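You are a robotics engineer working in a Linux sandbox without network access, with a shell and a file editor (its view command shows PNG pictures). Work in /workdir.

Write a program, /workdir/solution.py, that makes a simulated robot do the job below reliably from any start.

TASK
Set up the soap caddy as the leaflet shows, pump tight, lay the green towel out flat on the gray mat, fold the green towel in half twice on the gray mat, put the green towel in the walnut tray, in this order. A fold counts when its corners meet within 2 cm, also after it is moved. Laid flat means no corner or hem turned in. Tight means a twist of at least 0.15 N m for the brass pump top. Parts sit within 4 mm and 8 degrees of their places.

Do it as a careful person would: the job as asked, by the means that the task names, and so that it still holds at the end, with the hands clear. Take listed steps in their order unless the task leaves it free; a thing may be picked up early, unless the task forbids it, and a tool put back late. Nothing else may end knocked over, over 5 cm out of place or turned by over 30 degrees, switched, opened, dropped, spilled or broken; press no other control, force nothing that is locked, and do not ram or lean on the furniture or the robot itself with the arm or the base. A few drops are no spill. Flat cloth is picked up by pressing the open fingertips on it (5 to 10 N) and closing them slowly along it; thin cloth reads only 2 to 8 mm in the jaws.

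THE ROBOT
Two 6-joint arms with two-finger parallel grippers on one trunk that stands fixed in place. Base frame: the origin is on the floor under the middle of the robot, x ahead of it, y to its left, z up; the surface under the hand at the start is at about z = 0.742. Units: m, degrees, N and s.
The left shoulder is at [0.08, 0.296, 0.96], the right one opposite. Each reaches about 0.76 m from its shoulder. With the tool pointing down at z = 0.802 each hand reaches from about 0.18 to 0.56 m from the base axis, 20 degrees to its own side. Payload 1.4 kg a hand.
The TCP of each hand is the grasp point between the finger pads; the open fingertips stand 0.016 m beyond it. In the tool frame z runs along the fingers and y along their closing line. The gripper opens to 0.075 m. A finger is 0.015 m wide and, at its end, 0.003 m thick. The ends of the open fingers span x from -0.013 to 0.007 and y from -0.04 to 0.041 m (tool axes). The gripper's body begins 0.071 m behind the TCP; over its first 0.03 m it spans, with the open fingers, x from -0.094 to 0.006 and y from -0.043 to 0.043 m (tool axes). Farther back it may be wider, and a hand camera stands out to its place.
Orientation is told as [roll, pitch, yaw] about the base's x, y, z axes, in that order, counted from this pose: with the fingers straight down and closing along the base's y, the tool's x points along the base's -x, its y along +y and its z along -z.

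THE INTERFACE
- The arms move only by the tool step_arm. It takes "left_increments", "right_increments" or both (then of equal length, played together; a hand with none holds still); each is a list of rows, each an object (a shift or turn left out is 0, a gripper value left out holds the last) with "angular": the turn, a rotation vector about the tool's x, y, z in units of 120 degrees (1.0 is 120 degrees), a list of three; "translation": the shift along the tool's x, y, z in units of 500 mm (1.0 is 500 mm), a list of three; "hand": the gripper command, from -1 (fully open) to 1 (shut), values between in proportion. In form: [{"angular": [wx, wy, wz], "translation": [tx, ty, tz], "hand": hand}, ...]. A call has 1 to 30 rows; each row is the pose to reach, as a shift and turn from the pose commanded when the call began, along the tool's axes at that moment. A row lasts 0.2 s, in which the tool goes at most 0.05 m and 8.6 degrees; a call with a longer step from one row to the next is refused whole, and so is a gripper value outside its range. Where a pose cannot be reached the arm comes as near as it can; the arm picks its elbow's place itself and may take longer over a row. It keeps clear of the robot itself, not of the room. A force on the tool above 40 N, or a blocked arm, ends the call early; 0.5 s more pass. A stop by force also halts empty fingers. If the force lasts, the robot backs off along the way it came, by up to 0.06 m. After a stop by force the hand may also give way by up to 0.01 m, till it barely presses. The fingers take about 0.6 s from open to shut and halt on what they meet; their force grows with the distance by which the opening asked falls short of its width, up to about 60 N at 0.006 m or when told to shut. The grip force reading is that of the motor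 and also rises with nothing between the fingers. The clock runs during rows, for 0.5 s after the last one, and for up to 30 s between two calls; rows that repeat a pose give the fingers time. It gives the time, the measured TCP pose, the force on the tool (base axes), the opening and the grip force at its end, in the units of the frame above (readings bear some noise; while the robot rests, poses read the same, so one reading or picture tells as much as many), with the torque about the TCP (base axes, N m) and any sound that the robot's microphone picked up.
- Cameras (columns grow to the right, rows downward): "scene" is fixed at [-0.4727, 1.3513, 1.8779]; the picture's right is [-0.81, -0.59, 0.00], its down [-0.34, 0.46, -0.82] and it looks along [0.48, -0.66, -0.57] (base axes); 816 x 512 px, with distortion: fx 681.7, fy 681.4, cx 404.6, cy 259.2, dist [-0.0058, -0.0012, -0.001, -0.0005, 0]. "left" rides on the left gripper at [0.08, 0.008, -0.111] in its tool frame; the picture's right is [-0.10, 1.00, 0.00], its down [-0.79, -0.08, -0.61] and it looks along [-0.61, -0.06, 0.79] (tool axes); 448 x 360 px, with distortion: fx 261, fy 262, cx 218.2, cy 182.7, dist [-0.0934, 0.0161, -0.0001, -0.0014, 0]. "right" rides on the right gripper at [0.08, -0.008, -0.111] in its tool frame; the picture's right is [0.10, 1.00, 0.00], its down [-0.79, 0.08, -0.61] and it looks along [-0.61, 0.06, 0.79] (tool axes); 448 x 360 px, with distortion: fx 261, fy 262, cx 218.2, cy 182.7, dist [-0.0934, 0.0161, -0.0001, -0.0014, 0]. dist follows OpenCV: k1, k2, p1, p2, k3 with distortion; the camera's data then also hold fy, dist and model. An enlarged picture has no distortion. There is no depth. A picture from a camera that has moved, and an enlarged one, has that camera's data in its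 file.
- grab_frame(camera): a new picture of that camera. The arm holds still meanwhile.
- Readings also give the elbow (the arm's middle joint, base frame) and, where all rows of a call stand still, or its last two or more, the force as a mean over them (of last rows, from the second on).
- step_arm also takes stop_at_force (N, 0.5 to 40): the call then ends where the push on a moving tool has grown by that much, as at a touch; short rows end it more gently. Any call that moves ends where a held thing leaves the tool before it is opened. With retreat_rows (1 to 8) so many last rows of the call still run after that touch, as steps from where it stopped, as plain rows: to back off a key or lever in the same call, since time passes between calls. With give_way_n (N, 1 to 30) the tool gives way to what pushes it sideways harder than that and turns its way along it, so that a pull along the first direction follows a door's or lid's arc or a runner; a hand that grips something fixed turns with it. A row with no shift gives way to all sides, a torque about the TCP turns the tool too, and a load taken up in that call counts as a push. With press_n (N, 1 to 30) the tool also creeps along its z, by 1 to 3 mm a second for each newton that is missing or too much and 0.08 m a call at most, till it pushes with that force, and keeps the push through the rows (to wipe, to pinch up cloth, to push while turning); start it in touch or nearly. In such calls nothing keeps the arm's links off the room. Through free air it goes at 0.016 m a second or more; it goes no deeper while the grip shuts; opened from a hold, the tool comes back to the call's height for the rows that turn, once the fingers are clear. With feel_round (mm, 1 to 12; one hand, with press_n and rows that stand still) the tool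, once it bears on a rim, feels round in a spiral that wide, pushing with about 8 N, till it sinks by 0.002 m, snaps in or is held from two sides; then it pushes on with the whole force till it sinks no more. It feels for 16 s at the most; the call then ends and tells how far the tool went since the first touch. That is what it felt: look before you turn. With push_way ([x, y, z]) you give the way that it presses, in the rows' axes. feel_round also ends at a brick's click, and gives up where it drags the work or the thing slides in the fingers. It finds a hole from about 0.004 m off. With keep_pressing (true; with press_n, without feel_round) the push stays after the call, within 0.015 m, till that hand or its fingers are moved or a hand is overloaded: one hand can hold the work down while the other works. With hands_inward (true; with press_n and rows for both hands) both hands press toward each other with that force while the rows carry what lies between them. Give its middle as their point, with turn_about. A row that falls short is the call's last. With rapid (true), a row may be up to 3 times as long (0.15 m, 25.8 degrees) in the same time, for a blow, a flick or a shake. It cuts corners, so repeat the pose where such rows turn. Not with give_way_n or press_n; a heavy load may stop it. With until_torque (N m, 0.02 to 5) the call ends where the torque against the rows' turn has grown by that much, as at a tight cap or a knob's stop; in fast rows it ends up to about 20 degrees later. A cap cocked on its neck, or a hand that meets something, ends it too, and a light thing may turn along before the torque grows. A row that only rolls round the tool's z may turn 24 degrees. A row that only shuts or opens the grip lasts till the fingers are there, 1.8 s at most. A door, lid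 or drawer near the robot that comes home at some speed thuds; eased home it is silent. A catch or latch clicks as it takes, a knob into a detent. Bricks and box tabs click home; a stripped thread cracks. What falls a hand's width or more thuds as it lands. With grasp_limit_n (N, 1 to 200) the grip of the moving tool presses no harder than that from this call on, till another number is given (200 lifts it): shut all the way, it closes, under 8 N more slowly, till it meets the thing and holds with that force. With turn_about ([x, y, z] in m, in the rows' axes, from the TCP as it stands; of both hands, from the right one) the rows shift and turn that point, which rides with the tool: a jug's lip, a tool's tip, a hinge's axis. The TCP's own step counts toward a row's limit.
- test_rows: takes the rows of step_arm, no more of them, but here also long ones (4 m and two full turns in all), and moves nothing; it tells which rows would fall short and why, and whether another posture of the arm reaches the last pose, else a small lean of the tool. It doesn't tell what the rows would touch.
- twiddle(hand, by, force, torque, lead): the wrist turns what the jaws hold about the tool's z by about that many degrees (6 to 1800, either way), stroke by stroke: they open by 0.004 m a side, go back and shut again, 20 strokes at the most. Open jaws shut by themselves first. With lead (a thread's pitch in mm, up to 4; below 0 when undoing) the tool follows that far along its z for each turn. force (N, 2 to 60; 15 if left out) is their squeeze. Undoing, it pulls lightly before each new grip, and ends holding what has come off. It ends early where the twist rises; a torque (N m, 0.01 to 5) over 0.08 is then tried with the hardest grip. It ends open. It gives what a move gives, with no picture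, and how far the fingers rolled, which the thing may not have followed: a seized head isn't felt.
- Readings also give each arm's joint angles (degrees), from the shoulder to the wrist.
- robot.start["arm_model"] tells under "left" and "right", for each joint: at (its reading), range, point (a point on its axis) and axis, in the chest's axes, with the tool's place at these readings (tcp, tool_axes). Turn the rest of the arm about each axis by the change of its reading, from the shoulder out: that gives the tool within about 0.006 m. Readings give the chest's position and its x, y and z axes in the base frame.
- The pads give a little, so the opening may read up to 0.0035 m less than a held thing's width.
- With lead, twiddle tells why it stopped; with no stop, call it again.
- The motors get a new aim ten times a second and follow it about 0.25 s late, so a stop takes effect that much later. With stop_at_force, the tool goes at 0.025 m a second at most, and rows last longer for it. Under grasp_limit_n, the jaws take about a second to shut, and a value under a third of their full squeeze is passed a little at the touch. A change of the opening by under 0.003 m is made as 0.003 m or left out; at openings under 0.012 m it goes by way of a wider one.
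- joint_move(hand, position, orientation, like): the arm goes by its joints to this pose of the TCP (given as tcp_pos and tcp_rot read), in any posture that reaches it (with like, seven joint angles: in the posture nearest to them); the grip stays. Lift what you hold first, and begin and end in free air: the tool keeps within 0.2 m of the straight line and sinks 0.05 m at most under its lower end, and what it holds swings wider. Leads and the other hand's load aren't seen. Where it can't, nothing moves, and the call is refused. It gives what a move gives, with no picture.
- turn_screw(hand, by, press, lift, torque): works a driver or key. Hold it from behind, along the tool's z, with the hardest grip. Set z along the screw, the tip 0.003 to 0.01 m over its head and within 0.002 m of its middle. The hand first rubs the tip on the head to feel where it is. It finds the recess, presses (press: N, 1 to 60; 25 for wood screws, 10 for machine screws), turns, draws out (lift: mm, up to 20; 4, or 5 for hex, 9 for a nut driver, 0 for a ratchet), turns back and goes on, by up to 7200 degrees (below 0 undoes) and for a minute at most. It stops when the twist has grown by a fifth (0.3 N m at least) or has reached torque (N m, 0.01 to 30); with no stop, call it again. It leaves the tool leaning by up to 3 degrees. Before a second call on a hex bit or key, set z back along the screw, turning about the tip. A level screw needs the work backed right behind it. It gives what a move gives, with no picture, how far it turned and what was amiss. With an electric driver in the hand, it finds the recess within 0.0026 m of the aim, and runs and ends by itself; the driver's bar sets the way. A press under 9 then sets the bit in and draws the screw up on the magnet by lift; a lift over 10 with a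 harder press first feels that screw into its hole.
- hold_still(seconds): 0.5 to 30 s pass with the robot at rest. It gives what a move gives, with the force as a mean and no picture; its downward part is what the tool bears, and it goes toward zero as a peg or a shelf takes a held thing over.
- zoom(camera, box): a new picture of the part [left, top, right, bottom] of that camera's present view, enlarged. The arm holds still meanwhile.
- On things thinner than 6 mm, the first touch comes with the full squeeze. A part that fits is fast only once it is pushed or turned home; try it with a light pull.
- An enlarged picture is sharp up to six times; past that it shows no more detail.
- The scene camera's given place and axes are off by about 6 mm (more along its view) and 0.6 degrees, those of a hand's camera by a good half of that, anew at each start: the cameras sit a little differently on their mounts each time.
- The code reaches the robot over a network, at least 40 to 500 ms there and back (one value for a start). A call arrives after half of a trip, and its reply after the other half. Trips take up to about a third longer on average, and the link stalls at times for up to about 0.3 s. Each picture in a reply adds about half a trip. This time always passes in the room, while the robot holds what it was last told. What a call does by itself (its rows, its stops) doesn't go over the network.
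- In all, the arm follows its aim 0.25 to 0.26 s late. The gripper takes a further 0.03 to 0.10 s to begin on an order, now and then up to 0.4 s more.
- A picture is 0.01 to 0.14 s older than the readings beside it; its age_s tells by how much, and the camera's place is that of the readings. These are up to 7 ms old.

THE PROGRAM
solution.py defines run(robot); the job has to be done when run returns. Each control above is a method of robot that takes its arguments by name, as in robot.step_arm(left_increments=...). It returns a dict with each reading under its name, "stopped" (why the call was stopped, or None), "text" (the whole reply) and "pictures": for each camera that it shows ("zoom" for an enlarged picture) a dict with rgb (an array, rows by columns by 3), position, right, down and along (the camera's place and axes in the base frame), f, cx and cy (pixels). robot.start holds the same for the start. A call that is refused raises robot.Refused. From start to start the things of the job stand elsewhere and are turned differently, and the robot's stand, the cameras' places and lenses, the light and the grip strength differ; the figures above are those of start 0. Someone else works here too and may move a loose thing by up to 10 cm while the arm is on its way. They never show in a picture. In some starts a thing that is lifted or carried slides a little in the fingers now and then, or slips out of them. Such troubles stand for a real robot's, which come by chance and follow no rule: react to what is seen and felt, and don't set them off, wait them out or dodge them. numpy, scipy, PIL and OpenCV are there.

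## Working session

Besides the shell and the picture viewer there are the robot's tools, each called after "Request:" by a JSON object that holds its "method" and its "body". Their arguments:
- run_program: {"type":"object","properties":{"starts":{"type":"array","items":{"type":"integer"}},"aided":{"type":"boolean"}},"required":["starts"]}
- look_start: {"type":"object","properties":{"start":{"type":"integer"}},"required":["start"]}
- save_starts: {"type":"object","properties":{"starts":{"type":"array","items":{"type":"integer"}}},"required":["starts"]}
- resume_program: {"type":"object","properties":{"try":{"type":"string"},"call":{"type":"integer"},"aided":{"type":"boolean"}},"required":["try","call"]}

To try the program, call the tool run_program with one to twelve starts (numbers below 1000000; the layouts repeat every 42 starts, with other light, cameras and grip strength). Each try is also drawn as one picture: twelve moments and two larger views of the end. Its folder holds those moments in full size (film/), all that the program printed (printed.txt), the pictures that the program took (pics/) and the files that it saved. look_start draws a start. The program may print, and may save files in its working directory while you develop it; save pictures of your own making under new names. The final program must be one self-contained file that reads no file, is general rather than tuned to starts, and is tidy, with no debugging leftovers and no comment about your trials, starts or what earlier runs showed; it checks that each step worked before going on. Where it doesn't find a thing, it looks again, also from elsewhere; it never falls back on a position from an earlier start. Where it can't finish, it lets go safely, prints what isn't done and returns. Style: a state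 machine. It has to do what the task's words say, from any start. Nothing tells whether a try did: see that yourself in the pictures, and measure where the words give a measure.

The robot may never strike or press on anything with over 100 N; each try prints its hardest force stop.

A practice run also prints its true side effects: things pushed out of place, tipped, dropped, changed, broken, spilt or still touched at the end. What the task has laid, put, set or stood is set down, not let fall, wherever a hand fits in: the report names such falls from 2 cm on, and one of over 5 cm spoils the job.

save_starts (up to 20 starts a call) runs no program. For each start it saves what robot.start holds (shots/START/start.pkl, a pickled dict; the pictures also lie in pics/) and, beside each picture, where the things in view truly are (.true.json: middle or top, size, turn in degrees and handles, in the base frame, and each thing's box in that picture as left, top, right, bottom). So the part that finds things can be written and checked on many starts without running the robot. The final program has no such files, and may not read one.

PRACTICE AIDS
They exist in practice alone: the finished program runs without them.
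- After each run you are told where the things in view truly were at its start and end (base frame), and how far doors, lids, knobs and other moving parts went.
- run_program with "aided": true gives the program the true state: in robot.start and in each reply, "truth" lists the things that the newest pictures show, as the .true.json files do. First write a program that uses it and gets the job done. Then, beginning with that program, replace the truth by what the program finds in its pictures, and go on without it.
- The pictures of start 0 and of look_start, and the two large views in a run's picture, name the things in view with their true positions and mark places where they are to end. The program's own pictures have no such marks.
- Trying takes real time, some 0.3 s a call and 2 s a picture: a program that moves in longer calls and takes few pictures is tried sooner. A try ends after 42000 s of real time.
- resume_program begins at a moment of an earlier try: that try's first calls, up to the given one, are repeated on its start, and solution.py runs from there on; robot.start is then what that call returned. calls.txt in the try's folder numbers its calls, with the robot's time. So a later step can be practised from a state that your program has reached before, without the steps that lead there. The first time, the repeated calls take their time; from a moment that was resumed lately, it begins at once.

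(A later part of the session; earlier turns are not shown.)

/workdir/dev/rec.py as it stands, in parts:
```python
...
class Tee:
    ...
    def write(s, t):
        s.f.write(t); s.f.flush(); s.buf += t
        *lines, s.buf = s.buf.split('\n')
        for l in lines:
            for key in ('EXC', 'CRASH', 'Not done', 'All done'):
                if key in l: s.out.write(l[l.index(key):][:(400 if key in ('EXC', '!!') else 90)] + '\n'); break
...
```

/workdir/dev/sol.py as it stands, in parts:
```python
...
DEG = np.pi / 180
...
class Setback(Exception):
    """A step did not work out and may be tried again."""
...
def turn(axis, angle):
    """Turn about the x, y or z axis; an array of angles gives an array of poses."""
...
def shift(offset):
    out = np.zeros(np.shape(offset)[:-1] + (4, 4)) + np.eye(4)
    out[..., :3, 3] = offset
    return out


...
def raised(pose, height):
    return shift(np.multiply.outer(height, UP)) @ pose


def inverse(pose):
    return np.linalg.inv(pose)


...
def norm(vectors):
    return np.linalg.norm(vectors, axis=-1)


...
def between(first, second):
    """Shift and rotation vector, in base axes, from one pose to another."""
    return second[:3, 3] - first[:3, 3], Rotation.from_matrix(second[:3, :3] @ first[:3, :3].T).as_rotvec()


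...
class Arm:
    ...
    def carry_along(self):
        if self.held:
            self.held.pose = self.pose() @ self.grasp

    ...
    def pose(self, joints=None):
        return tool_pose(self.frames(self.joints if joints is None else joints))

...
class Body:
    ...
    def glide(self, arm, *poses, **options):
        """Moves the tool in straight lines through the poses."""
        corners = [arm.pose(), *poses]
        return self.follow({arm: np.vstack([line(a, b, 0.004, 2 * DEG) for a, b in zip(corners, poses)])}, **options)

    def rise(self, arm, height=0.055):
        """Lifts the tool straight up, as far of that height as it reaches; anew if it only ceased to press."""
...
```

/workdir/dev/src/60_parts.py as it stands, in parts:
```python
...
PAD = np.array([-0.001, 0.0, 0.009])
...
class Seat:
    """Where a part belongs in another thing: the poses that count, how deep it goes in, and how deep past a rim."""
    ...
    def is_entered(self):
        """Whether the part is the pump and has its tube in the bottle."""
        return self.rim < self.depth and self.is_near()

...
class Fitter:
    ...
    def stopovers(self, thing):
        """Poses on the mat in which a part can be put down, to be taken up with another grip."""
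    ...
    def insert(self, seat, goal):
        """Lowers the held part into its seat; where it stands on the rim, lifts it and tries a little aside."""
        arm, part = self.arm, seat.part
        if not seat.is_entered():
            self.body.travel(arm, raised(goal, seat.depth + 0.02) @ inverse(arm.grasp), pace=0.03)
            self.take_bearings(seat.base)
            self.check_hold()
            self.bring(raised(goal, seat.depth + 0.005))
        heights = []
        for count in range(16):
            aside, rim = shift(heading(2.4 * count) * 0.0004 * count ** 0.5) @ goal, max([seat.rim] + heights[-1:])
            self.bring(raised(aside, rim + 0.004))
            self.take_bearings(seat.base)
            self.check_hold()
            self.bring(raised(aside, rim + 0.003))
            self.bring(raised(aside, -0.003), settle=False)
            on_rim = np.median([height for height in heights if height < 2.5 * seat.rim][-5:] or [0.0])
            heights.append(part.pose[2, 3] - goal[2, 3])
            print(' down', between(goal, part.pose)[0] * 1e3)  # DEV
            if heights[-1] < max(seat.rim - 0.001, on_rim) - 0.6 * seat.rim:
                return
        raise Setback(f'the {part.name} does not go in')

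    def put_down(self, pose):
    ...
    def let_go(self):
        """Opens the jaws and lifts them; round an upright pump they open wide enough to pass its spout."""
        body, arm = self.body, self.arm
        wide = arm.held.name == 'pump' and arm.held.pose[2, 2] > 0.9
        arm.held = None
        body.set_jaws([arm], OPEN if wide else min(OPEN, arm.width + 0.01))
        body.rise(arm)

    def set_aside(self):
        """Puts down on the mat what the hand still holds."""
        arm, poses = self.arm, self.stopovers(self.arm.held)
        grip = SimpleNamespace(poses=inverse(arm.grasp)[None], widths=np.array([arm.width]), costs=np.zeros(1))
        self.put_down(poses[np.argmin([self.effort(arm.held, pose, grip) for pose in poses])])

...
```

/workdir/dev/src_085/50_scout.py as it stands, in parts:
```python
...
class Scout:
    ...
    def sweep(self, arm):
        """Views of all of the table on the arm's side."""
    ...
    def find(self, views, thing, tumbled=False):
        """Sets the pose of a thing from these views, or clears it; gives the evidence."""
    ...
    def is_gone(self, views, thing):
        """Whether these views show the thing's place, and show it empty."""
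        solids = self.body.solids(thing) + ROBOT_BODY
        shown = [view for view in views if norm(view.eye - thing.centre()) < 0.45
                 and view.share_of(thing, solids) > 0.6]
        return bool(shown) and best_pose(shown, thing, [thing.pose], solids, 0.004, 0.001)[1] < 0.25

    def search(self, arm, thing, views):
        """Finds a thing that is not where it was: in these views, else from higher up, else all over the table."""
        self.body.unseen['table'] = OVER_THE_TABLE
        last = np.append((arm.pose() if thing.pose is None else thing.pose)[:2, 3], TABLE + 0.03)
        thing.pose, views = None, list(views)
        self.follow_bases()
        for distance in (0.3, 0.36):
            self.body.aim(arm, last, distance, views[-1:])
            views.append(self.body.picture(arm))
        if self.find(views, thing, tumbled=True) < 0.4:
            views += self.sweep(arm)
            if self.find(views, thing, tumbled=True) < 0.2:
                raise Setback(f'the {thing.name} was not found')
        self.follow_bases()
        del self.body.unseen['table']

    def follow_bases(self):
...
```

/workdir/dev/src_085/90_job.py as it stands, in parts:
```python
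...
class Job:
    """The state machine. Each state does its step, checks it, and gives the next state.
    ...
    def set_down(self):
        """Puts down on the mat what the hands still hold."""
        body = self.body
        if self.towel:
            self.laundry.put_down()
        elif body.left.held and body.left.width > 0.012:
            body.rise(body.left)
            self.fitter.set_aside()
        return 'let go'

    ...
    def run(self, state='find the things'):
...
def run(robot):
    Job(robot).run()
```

View /workdir/runs/086_start476/film.png

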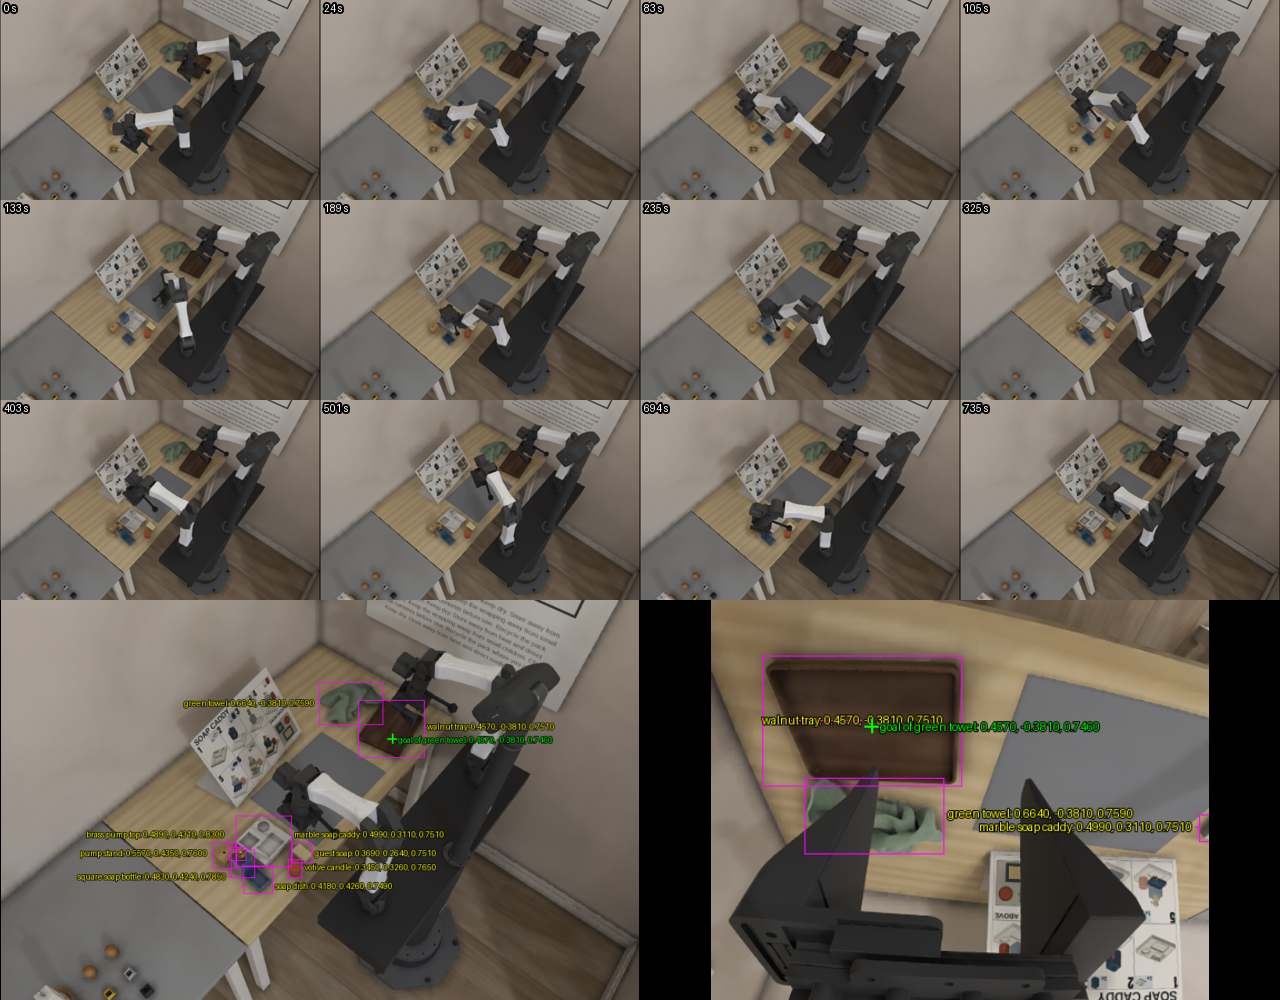

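```bash
cd /workdir/dev; python - <<'E'
import cv2,numpy as np
ns=[128,129,139,140,150,151,161,162,172,173,194,195,227,228,260,261,293,294]
ims=[]
import glob
for n in ns:
    f=glob.glob(f'/workdir/runs/086_start476/pics/*{n:03d}_zoom.png')[0]
    im=cv2.resize(cv2.imread(f),(224,180)); im=np.clip(im*1.3,0,255).astype(np.uint8); cv2.putText(im,str(n),(2,12),0,.45,(0,255,255),1); ims.append(im)
cv2.imwrite('a.png',np.vstack([np.hstack(ims[k:k+6]) for k in range(0,len(ims),6)]))
E
```

```text
Traceback (most recent call last):
  File "<stdin>", line 6, in <module>
IndexError: list index out of range
```

View /workdir/dev/a.png

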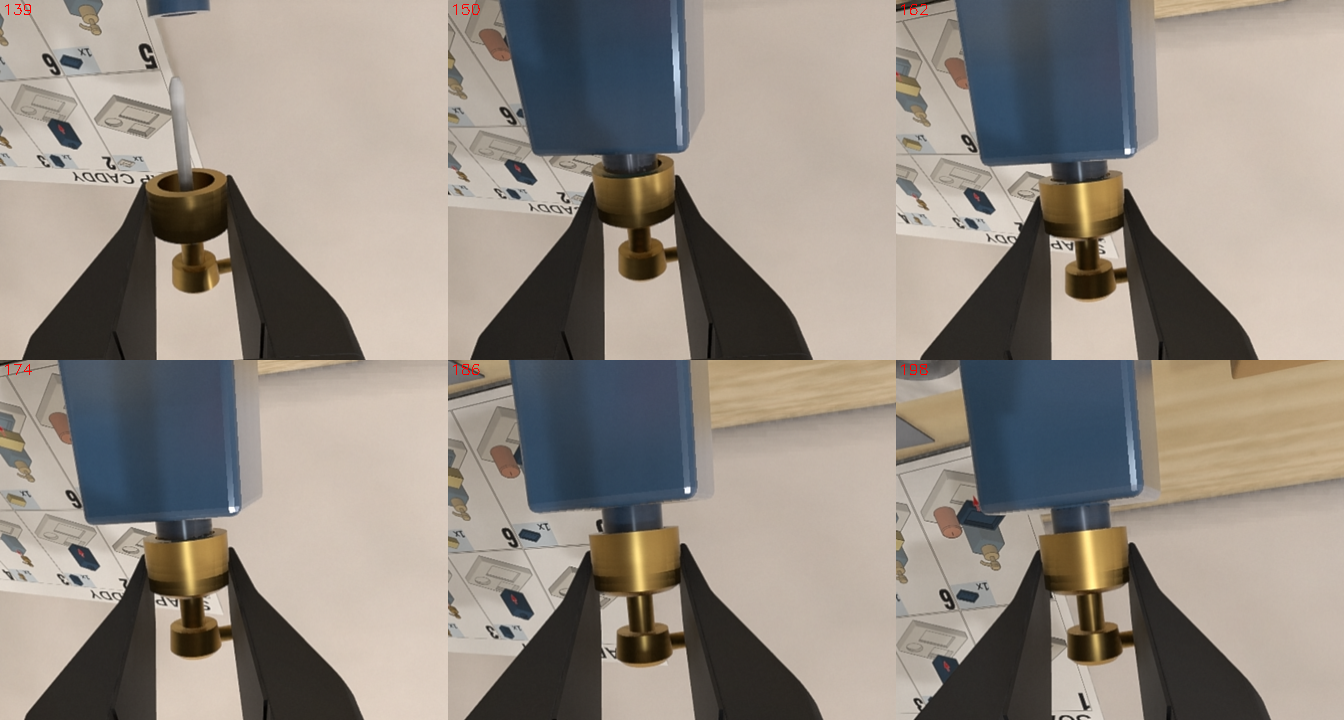

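```bash
cd /workdir/dev; python in3.py 064 2>&1 | cut -c1-260 | tail -40; python - <<'E'
import glob,re,collections,os
c=collections.Counter()
for f in sorted(glob.glob('/workdir/runs/0[6-8]*/out.txt')):
    s=open(f).read()
    for blk in re.split(r'\n?== ',s):
        if blk.startswith('seat the pump'):
            for part in blk.split('plan pump')[1:]:
                n=part.count(' down ')
                if n: c[n]+=1
print(sorted(c.items()))
E
```

```text
064 253 5:3.3/3.3 3:1.8/2.0 0:-0.9/-0.8
064 256 5:3.4/3.4 5:3.9/3.3 1:-0.8/-0.4
064 271 5:2.9/2.9 5:3.3/3.0 5:4.9/4.1 6:5.1/3.9 5:4.7/3.3 3:3.6/2.1 5:5.7/2.8 5:6.2/2.6 5:6.7/2.8 6:6.9/2.2 6:7.9/2.7 6:8.2/2.1 -3:-2.2/-3.4
064 275 4:1.5/1.5 4:2.5/1.6 4:2./1.9 5:2.3/1.9 4:1.8/1.7 0:-2./-2.1
066 296 5:2.4/2.4 5:2.3/2.0 5:2.8/3.1 5:1.8/2.5 3:1./0.8 0:-2.3/-1.5
066 297 4:2.2/2.2 4:1.9/1.8 0:-2.4/-1.9
066 303 5:4.1/4.1 5:4./4.0 0:-0.2/0.1
066 305 5:2.8/2.8 5:3.1/3.9 2:0.4/0.3
066 306 5:1.2/1.2 5:1.8/1.5 5:1.6/1.6 6:2.1/1.5 1:-1.5/-2.3
066 310 3:4.8/4.8 0:1.1/1.5 0:0.8/1.8 1:1.5/2.1 5:4.9/5.3 5:5./5.7 5:5.5/6.0 4:5.2/5.3 2:4.8/3.6 0:1.2/1.7
066 312 0:1.2/1.2 1:0.9/1.2 1:1.3/1.7 0:1.2/1.5 0:0.4/1.1
077 328 5:3.9/3.9 5:4.2/4.1 4:3.5/3.5 5:3.8/3.9 5:4./3.9 4:4.1/3.8 5:4.6/3.9 5:3.9/3.7 5:5.4/4.2 3:3.5/2.4 5:4.8/4.3 5:5.1/4.2 1:0.9/0.3
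077 333 5:3.6/3.6 2:3.9/2.5 5:3.9/3.8 3:4.1/2.5 0:0.1/-0.4
077 358 2:3.7/3.7 4:3.1/4.8 1:-0.2/1.2
077 366 4:2.6/2.6 5:2./2.6 5:0.6/2.2 3:-0.4/0.2
081 41 5:1.5/1.5 5:1.2/1.3 5:1.1/1.1 5:0.7/1.3 3:-1.3/-0.4
081 420 5:3.3/3.3 5:3.7/3.2 5:3.6/3.3 5:3.8/3.3 3:1.8/1.4 5:3.9/3.3 6:4.8/4.1 3:1.9/1.4 5:4.3/3.2 3:2.2/1.5 3:2.6/1.5 3:1.8/1.1 5:3.7/3.0 6:4.5/3.6 6:4.4/3.6 6:4.6/4.0 0:-0.5/0.6
081 427 3:2.7/2.7 4:2.9/3.3 3:3.3/3.7 2:3.3/2.3 4:2.7/3.5 0:-1.1/-0.1
081 454 5:3.9/3.9 5:4.6/3.3 4:4.5/3.3 4:4.8/3.3 3:5./2.4 1:1./-0.5
[(1, 18), (2, 9), (3, 7), (5, 4), (6, 4), (10, 1), (12, 1), (13, 1), (16, 1)]
```

```bash
cd /workdir/dev; python - <<'E'
import glob,re,numpy as np
np.set_printoptions(precision=0,suppress=True,linewidth=200)
for f in sorted(glob.glob('/workdir/runs/0[5-8]*/out.txt')):
    if f.split('/')[3]<'057': continue
    s=open(f).read()
    for blk in re.split(r'\n?== ',s):
        if blk.startswith('seat the pump'):
            for part in blk.split('plan pump')[1:]:
                n=part.count(' down ')
                H=[[float(x) for x in m.split()] for m in re.findall(r' H \S+ \[([^\]]*)\]',part)]
                if n>=3:
                    H=np.array(H[-n:]); c=np.cumsum(H[1:],0)
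                    print(f.split('/')[3],n,'tilt',(c[:,2]/17.45).round().astype(int),'shift',np.hypot(c[-1,0],c[-1,1]).round(1))
E
```

```text
057_start11 3 tilt [0 0] shift 0.3
057_start2 3 tilt [0 0] shift 0.2
057_start51 4 tilt [0 0 0] shift 0.5
057_start52 3 tilt [0 0] shift 0.1
057_start54 4 tilt [-1 -1 -2] shift 1.5
057_start54 6 tilt [0 0 0 0 0] shift 0.2
057_start64 6 tilt [0 0 0 0 0] shift 0.2
057_start79 11 tilt [0 0 0 0 0 0 0 0 0 0] shift 0.6
064_start253 3 tilt [0 0] shift 0.1
064_start256 3 tilt [0 0] shift 0.7
064_start271 12 tilt [ 0  0  0  0  0 -1 -1 -1 -1 -1 -1] shift 6.1
064_start275 6 tilt [0 0 0 0 0] shift 0.1
066_start296 6 tilt [0 0 0 0 0] shift 0.9
066_start297 3 tilt [0 0] shift 0.2
066_start303 3 tilt [0 0] shift 0.4
066_start305 3 tilt [0 0] shift 0.4
066_start306 5 tilt [ 0 -1 -1 -1] shift 1.1
066_start310 10 tilt [0 0 1 1 1 1 1 1 1] shift 0.3
066_start312 5 tilt [0 0 0 0] shift 0.1
077_start328 13 tilt [0 0 0 0 0 0 1 1 2 2 2 3] shift 1.7
077_start333 5 tilt [0 0 1 1] shift 0.4
077_start358 3 tilt [0 0] shift 0.1
077_start366 3 tilt [-1 -1] shift 0.7
081_start41 5 tilt [ 0 -1 -1 -1] shift 1.2
081_start420 16 tilt [0 0 1 1 1 2 2 2 2 3 3 3 3 3 2] shift 2.0
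081_start427 6 tilt [ 0 -1 -1 -1 -1] shift 0.5
081_start454 6 tilt [ 0 -1 -1 -1 -1] shift 2.3
```

```bash
cd /workdir/dev; python - <<'E'
def sub(f,a,b):
    s=open(f).read(); assert s.count(a)==1,(f,a); open(f,'w').write(s.replace(a,b))
P='src/60_parts.py'
sub(P,'''        """Lowers the held part into its seat; where it stands on the rim, lifts it and tries a little aside."""
''','''        """Lowers the held part into its seat; where it stands on the rim, lifts it and tries a little aside.

        A pump that swings in the jaws, or never seems to sink, may have caught on the thread and is left there.
        """
''')
sub(P,'''        heights = []
        for count in range(16):''','''        heights, axes = [], []
        for count in range(16):''')
sub(P,'''            print(' down', between(goal, part.pose)[0] * 1e3)  # DEV
            if heights[-1] < max(seat.rim - 0.001, on_rim) - 0.6 * seat.rim:
                return
        raise Setback(f'the {part.name} does not go in')
''','''            axes.append(arm.grasp[:3, 2])
            print(' down', between(goal, part.pose)[0] * 1e3)  # DEV
            has_sunk = heights[-1] < max(seat.rim - 0.001, on_rim) - 0.6 * seat.rim
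            if has_sunk or (seat.is_entered() and norm(axes[-1] - axes[0]) > 5 * DEG):
                return
        if not seat.is_entered():
            raise Setback(f'the {part.name} does not go in')
''')
sub(P,'''        """Puts down on the mat what the hand still holds."""
        arm, poses = self.arm, self.stopovers(self.arm.held)
        grip =''','''        """Puts down on the mat what the hand still holds; a pump that could carry the bottle off is left on it."""
        arm, seat = self.arm, Seat(self.things, self.arm.held.name)
        if seat.is_entered():
            sink = seat.part.pose[2, 3] - seat.poses()[0, 2, 3]
            self.body.glide(arm, raised(arm.pose(), -sink), pace=0.004, stop_at_force=12)
            return self.let_go()
        self.body.rise(arm)
        poses = self.stopovers(arm.held)
        grip =''')
sub('src/90_job.py','''            body.rise(body.left)
            self.fitter.set_aside()''','''            self.fitter.set_aside()''')
sub('src/90_job.py','''        """Puts down on the mat what the hands still hold."""''','''        """Puts down what the hands still hold."""''')
sub('src/50_scout.py','''            views += self.sweep(arm)
            if self.find(views, thing, tumbled=True) < 0.2:''','''            views += self.sweep(arm)
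            bottle = self.things['bottle']
            if thing.name == 'pump' and (bottle.pose is None or self.is_gone(views, bottle)):
                bottle.base = None
                self.find(views, bottle, tumbled=True)
            if self.find(views, thing, tumbled=True) < 0.2:''')
E
cat > t_lock.py <<'E'
def main(rec):
    job=Job(rec); start=int(os.getcwd().split('start')[-1]); mode=('blind','swing','carry','rim','setback','rim2')[start%6]
    job.repeated_states['seat the candle']=lambda:'withdraw'; job.GOALS=job.GOALS[:2]
    f=job.fitter; body=job.body; arm=body.left; insert=f.insert; check=f.check_hold; done=[]
    sys.stdout.out.write(mode+'\n')
    def lock():
        p=arm.held.pose; t=arm.pose()
        for a in (-25,-20,-12):
            try: body.glide(arm,*[p@turn('z',k*a/4*DEG)@inverse(p)@raised(t,-.002) for k in (1,2,3,4)]); return a*DEG
            except Setback: pass
    def forced(seat,goal):
        if seat.part.name!='pump' or done: return insert(seat,goal)
        done.append(1)
        if mode in ('rim','rim2'):
            bring=f.bring
            class Stop(Exception): pass
            def b(pose,settle=True):
                bring(shift([.0018,.001,0] if mode=='rim' else [-.001,-.002,0])@pose if pose[2,3]<goal[2,3]+.012 else pose,settle)
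                if not settle: raise Stop()
            f.bring=b
            try: insert(seat,goal)
            except Stop: pass
            finally: f.bring=bring
            return
        insert(seat,goal); goal=goal@turn('z',lock()); print('LOCKED')
        if mode=='blind': return insert(seat,raised(goal,-.0035))
        if mode=='swing':
            def off():
                check(); arm.grasp=shift(PAD)@turn('y',3*DEG*(1 if start%4<2 else -1))@shift(-PAD)@arm.grasp; arm.carry_along()
            f.check_hold=off
            try: return insert(seat,raised(goal,-.0035))
            finally: f.check_hold=check
        if mode=='setback':
            f.bring(raised(goal,.008)); raise Setback('forced')
        body.rise(arm,.07); bottle=body.things['bottle']
        try: body.glide(arm,shift([-.03,-.17,0])@arm.pose(),pace=.01)
        except Setback: body.glide(arm,shift([0,-.15,0])@arm.pose(),pace=.01)
        def no(): f.set_aside=aside; raise Setback('forced no way')
        aside=f.set_aside; f.set_aside=no
        raise Setback('forced')
    f.insert=forced
    job.run()
E
sh mk.sh t_lock.py
```

```text
(no output)
```

Request:
{"method": "run_program", "body": {"starts": [486,487,488,489,490,491,492,493,494,495,496,497], "aided": true}}

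```text
start 486: the program ran to its end; ended at 409 s after 267 calls; force stops 0; side effects: none; picture: runs/087_start486/film.png
truly, at the start (base frame, m): square soap bottle middle [0.383, 0.503, 0.785], turned 119.0 degrees; votive candle middle [0.302, 0.45, 0.765], turned 74.0 degrees; soap dish middle [0.314, 0.361, 0.749], turned 19.0 degrees; guest soap middle [0.313, 0.232, 0.751], turned -102.0 degrees; brass pump top middle [0.595, 0.453, 0.755], turned -15.0 degrees; green towel middle [0.641, -0.392, 0.758], its own corners [[0.613, -0.305, 0.743], [0.592, -0.415, 0.743], [0.616, -0.506, 0.762], [0.712, -0.281, 0.743]], 32% lying open; gray mat top [0.455, -0.045, 0.742], turned -90.0 degrees; walnut tray top [0.384, -0.403, 0.746], turned -77.0 degrees; marble soap caddy middle [0.45, 0.26, 0.751], turned -90.0 degrees; pump stand middle [0.499, 0.383, 0.76], turned -90.0 degrees; walnut tray middle [0.384, -0.403, 0.751], turned -77.0 degrees
truly, at the end (base frame, m): square soap bottle middle [0.483, 0.294, 0.793], turned 89.0 degrees; votive candle middle [0.302, 0.45, 0.765], turned 74.0 degrees; soap dish middle [0.314, 0.361, 0.749], turned 19.0 degrees; guest soap middle [0.313, 0.232, 0.751], turned -102.0 degrees; brass pump top middle [0.474, 0.293, 0.831], turned -174.0 degrees; green towel middle [0.641, -0.392, 0.758], its own corners [[0.613, -0.305, 0.743], [0.592, -0.415, 0.743], [0.616, -0.506, 0.762], [0.712, -0.281, 0.743]], 32% lying open; gray mat top [0.455, -0.045, 0.742], turned -90.0 degrees; walnut tray top [0.384, -0.403, 0.746], turned -77.0 degrees; marble soap caddy middle [0.45, 0.26, 0.751], turned -90.0 degrees; walnut tray middle [0.384, -0.403, 0.751], turned -77.0 degrees; pump stand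 middle [0.499, 0.383, 0.76], turned -90.0 degrees
blind
CRASH AttributeError: 'NoneType' object has no attribute 'cos'
All done

start 487: the program ran to its end; ended at 373 s after 274 calls; force stops 0; side effects: none; picture: runs/087_start487/film.png
truly, at the start (base frame, m): square soap bottle middle [0.273, 0.539, 0.785], turned 72.0 degrees; votive candle middle [0.259, 0.463, 0.765], turned -108.0 degrees; soap dish middle [0.359, 0.638, 0.749], turned 141.0 degrees; guest soap middle [0.243, 0.357, 0.751], turned 1.0 degrees; brass pump top middle [0.539, 0.515, 0.755], turned -65.0 degrees; green towel middle [0.55, -0.257, 0.761], its own corners [[0.522, -0.164, 0.743], [0.488, -0.275, 0.743], [0.529, -0.305, 0.786], [0.589, -0.159, 0.743]], 35% lying open; gray mat top [0.405, 0.105, 0.742], turned -90.0 degrees; walnut tray top [0.339, -0.244, 0.746], turned -85.0 degrees; pump stand middle [0.449, 0.533, 0.76], turned -90.0 degrees; walnut tray middle [0.339, -0.244, 0.751], turned -85.0 degrees; marble soap caddy middle [0.4, 0.41, 0.751], turned -90.0 degrees
truly, at the end (base frame, m): square soap bottle middle [0.433, 0.444, 0.793], turned -1.0 degrees; votive candle middle [0.259, 0.463, 0.765], turned -108.0 degrees; soap dish middle [0.359, 0.638, 0.749], turned 141.0 degrees; guest soap middle [0.243, 0.357, 0.751], turned 1.0 degrees; brass pump top middle [0.425, 0.441, 0.831], turned -158.0 degrees; green towel middle [0.55, -0.257, 0.761], its own corners [[0.522, -0.164, 0.743], [0.488, -0.275, 0.743], [0.529, -0.305, 0.786], [0.589, -0.159, 0.743]], 35% lying open; gray mat top [0.405, 0.105, 0.742], turned -90.0 degrees; walnut tray top [0.339, -0.244, 0.746], turned -85.0 degrees; walnut tray middle [0.339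, -0.244, 0.751], turned -85.0 degrees; marble soap caddy middle [0.4, 0.41, 0.751], turned -90.0 degrees; pump stand middle [0.449, 0.533, 0.76], turned -90.0 degrees
swing
All done

start 488: the program ran to its end; ended at 439 s after 290 calls; force stops 0; side effects: none; picture: runs/087_start488/film.png
truly, at the start (base frame, m): square soap bottle middle [0.586, 0.535, 0.785], turned 114.0 degrees; votive candle middle [0.265, 0.457, 0.765], turned -118.0 degrees; soap dish middle [0.357, 0.486, 0.749], turned -109.0 degrees; guest soap middle [0.263, 0.261, 0.751], turned -8.0 degrees; brass pump top middle [0.475, 0.435, 0.755], turned -11.0 degrees; green towel middle [0.544, -0.396, 0.76], its own corners [[0.555, -0.304, 0.743], [0.491, -0.391, 0.743], [0.462, -0.471, 0.763], [0.63, -0.323, 0.743]], 34% lying open; gray mat top [0.405, 0.005, 0.742], turned -90.0 degrees; walnut tray top [0.335, -0.382, 0.746], turned -84.0 degrees; marble soap caddy middle [0.4, 0.31, 0.751], turned -90.0 degrees; walnut tray middle [0.335, -0.382, 0.751], turned -84.0 degrees; pump stand middle [0.513, 0.44, 0.76], turned -99.0 degrees; soap caddy leaflet middle [0.687, 0.243, 0.873], turned -85.0 degrees
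truly, at the end (base frame, m): square soap bottle middle [0.433, 0.344, 0.793], turned -91.0 degrees; votive candle middle [0.265, 0.457, 0.765], turned -118.0 degrees; soap dish middle [0.357, 0.486, 0.749], turned -109.0 degrees; guest soap middle [0.263, 0.261, 0.751], turned -8.0 degrees; brass pump top middle [0.424, 0.346, 0.831], turned 167.0 degrees; green towel middle [0.544, -0.396, 0.76], its own corners [[0.555, -0.304, 0.743], [0.491, -0.391, 0.743], [0.462, -0.471, 0.763], [0.63, -0.323, 0.743]], 34% lying open; gray mat top [0.405, 0.005, 0.742], turned -90.0 degrees; walnut tray top [0.335, -0.382, 0.746], turned -84.0 degrees; marble soap caddy middle [0.4, 0.31, 0.751], turned -90.0 degrees; walnut tray middle [0.335, -0.382, 0.751], turned -84.0 degrees; pump stand middle [0.513, 0.44, 0.76], turned -99.0 degrees; soap caddy leaflet middle [0.687, 0.243, 0.873], turned -85.0 degrees
carry
All done

start 489: the program ran to its end; ended at 327 s after 207 calls; force stops 0; side effects: none; picture: runs/087_start489/film.png
truly, at the start (base frame, m): square soap bottle middle [0.256, 0.531, 0.785], turned -118.0 degrees; votive candle middle [0.227, 0.45, 0.765], turned -59.0 degrees; soap dish middle [0.307, 0.633, 0.749], turned 0.0 degrees; guest soap middle [0.211, 0.368, 0.751], turned 9.0 degrees; brass pump top middle [0.192, 0.621, 0.755], turned 79.0 degrees; green towel middle [0.493, -0.287, 0.758], its own corners [[0.474, -0.188, 0.743], [0.441, -0.3, 0.743], [0.438, -0.409, 0.775], [0.546, -0.181, 0.743]], 36% lying open; gray mat top [0.355, 0.105, 0.742], turned -90.0 degrees; walnut tray top [0.289, -0.278, 0.746], turned -87.0 degrees; marble soap caddy middle [0.35, 0.41, 0.751], turned -90.0 degrees; walnut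 tray middle [0.289, -0.278, 0.751], turned -87.0 degrees; pump stand middle [0.399, 0.533, 0.76], turned -90.0 degrees; soap caddy leaflet middle [0.654, 0.383, 0.873], turned -82.0 degrees
truly, at the end (base frame, m): square soap bottle middle [0.383, 0.444, 0.793], turned 179.0 degrees; votive candle middle [0.227, 0.45, 0.765], turned -59.0 degrees; soap dish middle [0.307, 0.633, 0.749], turned 0.0 degrees; guest soap middle [0.211, 0.368, 0.751], turned 9.0 degrees; brass pump top middle [0.391, 0.441, 0.831], turned -22.0 degrees; green towel middle [0.493, -0.287, 0.758], its own corners [[0.474, -0.188, 0.743], [0.441, -0.3, 0.743], [0.438, -0.409, 0.775], [0.546, -0.181, 0.743]], 36% lying open; gray mat top [0.355, 0.105, 0.742], turned -90.0 degrees; walnut tray top [0.289, -0.278, 0.746], turned -87.0 degrees; walnut tray middle [0.289, -0.278, 0.751], turned -87.0 degrees; marble soap caddy middle [0.35, 0.41, 0.751], turned -90.0 degrees; pump stand middle [0.399, 0.533, 0.76], turned -90.0 degrees; soap caddy leaflet middle [0.654, 0.383, 0.873], turned -82.0 degrees
rim
All done

start 490: the program ran to its end; ended at 348 s after 239 calls; force stops 0; side effects: none; picture: runs/087_start490/film.png
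truly, at the start (base frame, m): square soap bottle middle [0.322, 0.43, 0.785], turned 92.0 degrees; votive candle middle [0.271, 0.361, 0.765], turned -84.0 degrees; soap dish middle [0.438, 0.543, 0.749], turned -18.0 degrees; guest soap middle [0.247, 0.275, 0.751], turned 2.0 degrees; brass pump top middle [0.658, 0.372, 0.755], turned -94.0 degrees; green towel middle [0.62, -0.334, 0.762], its own corners [[0.619, -0.243, 0.743], [0.561, -0.332, 0.743], [0.553, -0.388, 0.764], [0.674, -0.253, 0.743]], 33% lying open; gray mat top [0.405, 0.005, 0.742], turned -90.0 degrees; walnut tray top [0.35, -0.355, 0.746], turned -102.0 degrees; marble soap caddy middle [0.4, 0.31, 0.751], turned -90.0 degrees; pump stand middle [0.449, 0.433, 0.76], turned -90.0 degrees; walnut tray middle [0.35, -0.355, 0.751], turned -102.0 degrees
truly, at the end (base frame, m): square soap bottle middle [0.433, 0.344, 0.793], turned 89.0 degrees; votive candle middle [0.271, 0.361, 0.765], turned -84.0 degrees; soap dish middle [0.438, 0.543, 0.749], turned -18.0 degrees; guest soap middle [0.247, 0.275, 0.751], turned 2.0 degrees; brass pump top middle [0.425, 0.342, 0.831], turned -166.0 degrees; green towel middle [0.62, -0.334, 0.762], its own corners [[0.619, -0.243, 0.743], [0.561, -0.332, 0.743], [0.553, -0.388, 0.764], [0.674, -0.253, 0.743]], 33% lying open; gray mat top [0.405, 0.005, 0.742], turned -90.0 degrees; walnut tray top [0.35, -0.355, 0.746], turned -102.0 degrees; marble soap caddy middle [0.4, 0.31, 0.751], turned -90.0 degrees; walnut tray middle [0.35, -0.355, 0.751], turned -102.0 degrees; pump stand middle [0.449, 0.433, 0.76], turned -90.0 degrees
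setback
All done

start 491: the program ran to its end; ended at 347 s after 205 calls; force stops 0; side effects: none; picture: runs/087_start491/film.png
truly, at the start (base frame, m): square soap bottle middle [0.296, 0.598, 0.785], turned -38.0 degrees; votive candle middle [0.191, 0.426, 0.765], turned -108.0 degrees; soap dish middle [0.222, 0.514, 0.749], turned 2.0 degrees; guest soap middle [0.231, 0.352, 0.751], turned -2.0 degrees; brass pump top middle [0.495, 0.533, 0.755], turned 13.0 degrees; green towel middle [0.526, -0.265, 0.76], its own corners [[0.536, -0.167, 0.743], [0.474, -0.257, 0.743], [0.433, -0.38, 0.76], [0.611, -0.189, 0.743]], 36% lying open; gray mat top [0.355, 0.105, 0.742], turned -90.0 degrees; walnut tray top [0.298, -0.268, 0.746], turned -75.0 degrees; marble soap caddy middle [0.35, 0.41, 0.751], turned -90.0 degrees; pump stand middle [0.399, 0.533, 0.76], turned -90.0 degrees; walnut tray middle [0.298, -0.268, 0.751], turned -75.0 degrees; soap caddy leaflet middle [0.665, 0.248, 0.873], turned -87.0 degrees
truly, at the end (base frame, m): square soap bottle middle [0.383, 0.444, 0.793], turned -91.0 degrees; votive candle middle [0.191, 0.426, 0.765], turned -108.0 degrees; soap dish middle [0.222, 0.514, 0.749], turned 2.0 degrees; guest soap middle [0.231, 0.352, 0.751], turned -2.0 degrees; brass pump top middle [0.387, 0.452, 0.831], turned 63.0 degrees; green towel middle [0.526, -0.265, 0.76], its own corners [[0.536, -0.167, 0.743], [0.474, -0.257, 0.743], [0.433, -0.38, 0.76], [0.611, -0.189, 0.743]], 36% lying open; gray mat top [0.355, 0.105, 0.742], turned -90.0 degrees; walnut tray top [0.298, -0.268, 0.746], turned -75.0 degrees; walnut tray middle [0.298, -0.268, 0.751], turned -75.0 degrees; marble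 soap caddy middle [0.35, 0.41, 0.751], turned -90.0 degrees; pump stand middle [0.399, 0.533, 0.76], turned -90.0 degrees; soap caddy leaflet middle [0.665, 0.248, 0.873], turned -87.0 degrees
rim2
All done

start 492: the program ran to its end; ended at 500 s after 380 calls; force stops 0; side effects: none; picture: runs/087_start492/film.png
truly, at the start (base frame, m): square soap bottle middle [0.461, 0.659, 0.785], turned -119.0 degrees; votive candle middle [0.306, 0.636, 0.765], turned -6.0 degrees; soap dish middle [0.315, 0.554, 0.749], turned 0.0 degrees; guest soap middle [0.308, 0.441, 0.751], turned -32.0 degrees; brass pump top middle [0.6, 0.509, 0.755], turned 55.0 degrees; green towel middle [0.595, -0.207, 0.757], its own corners [[0.562, -0.124, 0.746], [0.517, -0.233, 0.743], [0.583, -0.356, 0.743], [0.702, -0.163, 0.743]], 41% lying open; gray mat top [0.455, 0.155, 0.742], turned -90.0 degrees; walnut tray top [0.424, -0.212, 0.746], turned -92.0 degrees; walnut tray middle [0.424, -0.212, 0.751], turned -92.0 degrees; marble soap caddy middle [0.45, 0.46, 0.751], turned -90.0 degrees; pump stand middle [0.499, 0.583, 0.76], turned -90.0 degrees
truly, at the end (base frame, m): square soap bottle middle [0.483, 0.494, 0.793], turned 179.0 degrees; votive candle middle [0.306, 0.636, 0.765], turned -6.0 degrees; soap dish middle [0.315, 0.554, 0.749], turned 0.0 degrees; guest soap middle [0.308, 0.441, 0.751], turned -32.0 degrees; brass pump top middle [0.49, 0.488, 0.831], turned -40.0 degrees; green towel middle [0.595, -0.207, 0.757], its own corners [[0.562, -0.124, 0.746], [0.517, -0.233, 0.743], [0.583, -0.356, 0.743], [0.702, -0.163, 0.743]], 41% lying open; gray mat top [0.455, 0.155, 0.742], turned -90.0 degrees; walnut tray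 top [0.424, -0.212, 0.746], turned -92.0 degrees; walnut tray middle [0.424, -0.212, 0.751], turned -92.0 degrees; marble soap caddy middle [0.45, 0.46, 0.751], turned -90.0 degrees; pump stand middle [0.499, 0.583, 0.76], turned -90.0 degrees
blind
All done

start 493: the program ran to its end; ended at 352 s after 251 calls; force stops 0; side effects: none; picture: runs/087_start493/film.png
truly, at the start (base frame, m): square soap bottle middle [0.365, 0.386, 0.785], turned -46.0 degrees; votive candle middle [0.6, 0.455, 0.765], turned -55.0 degrees; soap dish middle [0.495, 0.547, 0.749], turned 10.0 degrees; guest soap middle [0.375, 0.526, 0.751], turned -109.0 degrees; brass pump top middle [0.491, 0.434, 0.784], turned 13.0 degrees; green towel middle [0.678, -0.343, 0.758], its own corners [[0.705, -0.252, 0.743], [0.625, -0.335, 0.743], [0.597, -0.438, 0.759], [0.798, -0.289, 0.743]], 35% lying open; gray mat top [0.505, 0.005, 0.742], turned -90.0 degrees; walnut tray top [0.414, -0.346, 0.746], turned -87.0 degrees; pump stand middle [0.482, 0.432, 0.76], turned -77.0 degrees; walnut tray middle [0.414, -0.346, 0.751], turned -87.0 degrees; marble soap caddy middle [0.5, 0.31, 0.751], turned -90.0 degrees
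truly, at the end (base frame, m): square soap bottle middle [0.533, 0.344, 0.793], turned -91.0 degrees; votive candle middle [0.6, 0.455, 0.765], turned -55.0 degrees; soap dish middle [0.495, 0.547, 0.749], turned 10.0 degrees; guest soap middle [0.375, 0.526, 0.751], turned -109.0 degrees; brass pump top middle [0.533, 0.353, 0.831], turned 91.0 degrees; green towel middle [0.678, -0.343, 0.758], its own corners [[0.705, -0.252, 0.743], [0.625, -0.335, 0.743], [0.597, -0.438, 0.759], [0.798, -0.289, 0.743]], 35% lying open; gray mat top [0.505, 0.005, 0.742], turned -90.0 degrees; walnut tray top [0.414, -0.346, 0.746], turned -87.0 degrees; walnut tray middle [0.414, -0.346, 0.751], turned -87.0 degrees; marble soap caddy middle [0.5, 0.31, 0.751], turned -90.0 degrees; pump stand middle [0.481, 0.431, 0.76], turned -77.0 degrees
swing
All done

start 494: the program ran to its end; ended at 518 s after 331 calls; force stops 0; side effects: none; picture: runs/087_start494/film.png
truly, at the start (base frame, m): square soap bottle middle [0.292, 0.58, 0.785], turned 96.0 degrees; votive candle middle [0.413, 0.565, 0.765], turned -151.0 degrees; soap dish middle [0.332, 0.482, 0.749], turned 8.0 degrees; guest soap middle [0.31, 0.33, 0.751], turned 15.0 degrees; brass pump top middle [0.609, 0.504, 0.755], turned 75.0 degrees; green towel middle [0.622, -0.305, 0.759], its own corners [[0.647, -0.226, 0.743], [0.568, -0.295, 0.743], [0.542, -0.355, 0.761], [0.727, -0.235, 0.743]], 32% lying open; gray mat top [0.455, 0.055, 0.742], turned -90.0 degrees; walnut tray top [0.385, -0.319, 0.746], turned -75.0 degrees; pump stand middle [0.499, 0.483, 0.76], turned -90.0 degrees; marble soap caddy middle [0.45, 0.36, 0.751], turned -90.0 degrees; walnut tray middle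 [0.385, -0.319, 0.751], turned -75.0 degrees
truly, at the end (base frame, m): square soap bottle middle [0.483, 0.394, 0.793], turned 89.0 degrees; votive candle middle [0.413, 0.565, 0.765], turned -151.0 degrees; soap dish middle [0.332, 0.482, 0.749], turned 8.0 degrees; guest soap middle [0.31, 0.33, 0.751], turned 15.0 degrees; brass pump top middle [0.49, 0.388, 0.831], turned -42.0 degrees; green towel middle [0.622, -0.305, 0.759], its own corners [[0.647, -0.226, 0.743], [0.568, -0.295, 0.743], [0.542, -0.355, 0.761], [0.727, -0.235, 0.743]], 32% lying open; gray mat top [0.455, 0.055, 0.742], turned -90.0 degrees; walnut tray top [0.385, -0.319, 0.746], turned -75.0 degrees; walnut tray middle [0.385, -0.319, 0.751], turned -75.0 degrees; marble soap caddy middle [0.45, 0.36, 0.751], turned -90.0 degrees; pump stand middle [0.499, 0.483, 0.76], turned -90.0 degrees
carry
All done

start 495: the program ran to its end; ended at 289 s after 236 calls; force stops 0; side effects: none; picture: runs/087_start495/film.png
truly, at the start (base frame, m): square soap bottle middle [0.373, 0.523, 0.785], turned -122.0 degrees; votive candle middle [0.34, 0.312, 0.765], turned -75.0 degrees; soap dish middle [0.52, 0.482, 0.749], turned -95.0 degrees; guest soap middle [0.373, 0.394, 0.751], turned 113.0 degrees; brass pump top middle [0.591, 0.488, 0.785], turned -89.0 degrees; green towel middle [0.638, -0.41, 0.762], its own corners [[0.663, -0.315, 0.743], [0.587, -0.395, 0.743], [0.534, -0.532, 0.743], [0.714, -0.346, 0.743]], 37% lying open; gray mat top [0.505, 0.005, 0.742], turned -90.0 degrees; walnut tray top [0.446, -0.383, 0.746], turned -71.0 degrees; pump stand middle [0.608, 0.465, 0.76], turned -85.0 degrees; marble soap caddy middle [0.5, 0.31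, 0.751], turned -90.0 degrees; walnut tray middle [0.446, -0.383, 0.751], turned -71.0 degrees
truly, at the end (base frame, m): square soap bottle middle [0.533, 0.344, 0.793], turned -180.0 degrees; votive candle middle [0.34, 0.312, 0.765], turned -75.0 degrees; soap dish middle [0.518, 0.482, 0.749], turned -93.0 degrees; guest soap middle [0.373, 0.394, 0.751], turned 113.0 degrees; brass pump top middle [0.575, 0.497, 0.755], turned -49.0 degrees; green towel middle [0.638, -0.41, 0.762], its own corners [[0.663, -0.315, 0.743], [0.587, -0.395, 0.743], [0.534, -0.532, 0.743], [0.714, -0.346, 0.743]], 37% lying open; gray mat top [0.505, 0.005, 0.742], turned -90.0 degrees; walnut tray top [0.446, -0.383, 0.746], turned -71.0 degrees; walnut tray middle [0.446, -0.383, 0.751], turned -71.0 degrees; marble soap caddy middle [0.5, 0.31, 0.751], turned -90.0 degrees; pump stand middle [0.609, 0.465, 0.76], turned -85.0 degrees
rim
Not done: pump on and tight

start 496: the program ran to its end; ended at 391 s after 304 calls; force stops 0; side effects: none; picture: runs/087_start496/film.png
truly, at the start (base frame, m): square soap bottle middle [0.358, 0.435, 0.785], turned 1.0 degrees; votive candle middle [0.262, 0.396, 0.765], turned -94.0 degrees; soap dish middle [0.515, 0.539, 0.749], turned -38.0 degrees; guest soap middle [0.259, 0.248, 0.751], turned 10.0 degrees; brass pump top middle [0.434, 0.537, 0.755], turned -86.0 degrees; green towel middle [0.576, -0.346, 0.76], its own corners [[0.579, -0.255, 0.743], [0.521, -0.35, 0.743], [0.52, -0.412, 0.767], [0.639, -0.258, 0.743]], 35% lying open; gray mat top [0.405, 0.005, 0.742], turned -90.0 degrees; walnut tray top [0.349, -0.35, 0.746], turned -81.0 degrees; marble soap caddy middle [0.4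, 0.31, 0.751], turned -90.0 degrees; walnut tray middle [0.349, -0.35, 0.751], turned -81.0 degrees; pump stand middle [0.449, 0.433, 0.76], turned -90.0 degrees; soap caddy leaflet middle [0.728, 0.228, 0.873], turned -90.0 degrees
truly, at the end (base frame, m): square soap bottle middle [0.433, 0.344, 0.793], turned -1.0 degrees; votive candle middle [0.262, 0.396, 0.765], turned -94.0 degrees; soap dish middle [0.515, 0.539, 0.749], turned -38.0 degrees; guest soap middle [0.259, 0.248, 0.751], turned 10.0 degrees; brass pump top middle [0.44, 0.339, 0.831], turned -37.0 degrees; green towel middle [0.576, -0.346, 0.76], its own corners [[0.579, -0.255, 0.743], [0.521, -0.35, 0.743], [0.52, -0.412, 0.767], [0.639, -0.258, 0.743]], 35% lying open; gray mat top [0.405, 0.005, 0.742], turned -90.0 degrees; walnut tray top [0.349, -0.35, 0.746], turned -81.0 degrees; marble soap caddy middle [0.4, 0.31, 0.751], turned -90.0 degrees; walnut tray middle [0.349, -0.35, 0.751], turned -81.0 degrees; pump stand middle [0.449, 0.433, 0.76], turned -90.0 degrees; soap caddy leaflet middle [0.728, 0.228, 0.873], turned -90.0 degrees
setback
All done

start 497: the program ran to its end; ended at 376 s after 272 calls; force stops 0; side effects: none; picture: runs/087_start497/film.png
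truly, at the start (base frame, m): square soap bottle middle [0.402, 0.458, 0.785], turned -46.0 degrees; votive candle middle [0.305, 0.272, 0.765], turned -77.0 degrees; soap dish middle [0.324, 0.361, 0.749], turned -1.0 degrees; guest soap middle [0.312, 0.207, 0.751], turned -5.0 degrees; brass pump top middle [0.554, 0.462, 0.755], turned -5.0 degrees; green towel middle [0.635, -0.404, 0.759], its own corners [[0.626, -0.314, 0.743], [0.583, -0.415, 0.743], [0.587, -0.484, 0.765], [0.705, -0.315, 0.743]], 33% lying open; gray mat top [0.455, -0.045, 0.742], turned -90.0 degrees; walnut tray top [0.416, -0.408, 0.746], turned -86.0 degrees; marble soap caddy middle [0.45, 0.26, 0.751], turned -90.0 degrees; pump stand middle [0.499, 0.383, 0.76], turned -90.0 degrees; soap caddy leaflet middle [0.75, 0.229, 0.873], turned -92.0 degrees; walnut tray middle [0.416, -0.408, 0.751], turned -86.0 degrees
truly, at the end (base frame, m): square soap bottle middle [0.483, 0.294, 0.793], turned -91.0 degrees; votive candle middle [0.305, 0.272, 0.765], turned -77.0 degrees; soap dish middle [0.324, 0.361, 0.749], turned -1.0 degrees; guest soap middle [0.312, 0.207, 0.751], turned -5.0 degrees; brass pump top middle [0.49, 0.288, 0.831], turned -40.0 degrees; green towel middle [0.635, -0.404, 0.759], its own corners [[0.626, -0.314, 0.743], [0.583, -0.415, 0.743], [0.587, -0.484, 0.765], [0.705, -0.315, 0.743]], 33% lying open; gray mat top [0.455, -0.045, 0.742], turned -90.0 degrees; walnut tray top [0.416, -0.408, 0.746], turned -86.0 degrees; marble soap caddy middle [0.45, 0.26, 0.751], turned -90.0 degrees; walnut tray middle [0.416, -0.408, 0.751], turned -86.0 degrees; pump stand middle [0.499, 0.383, 0.76], turned -90.0 degrees
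rim2
All done
```

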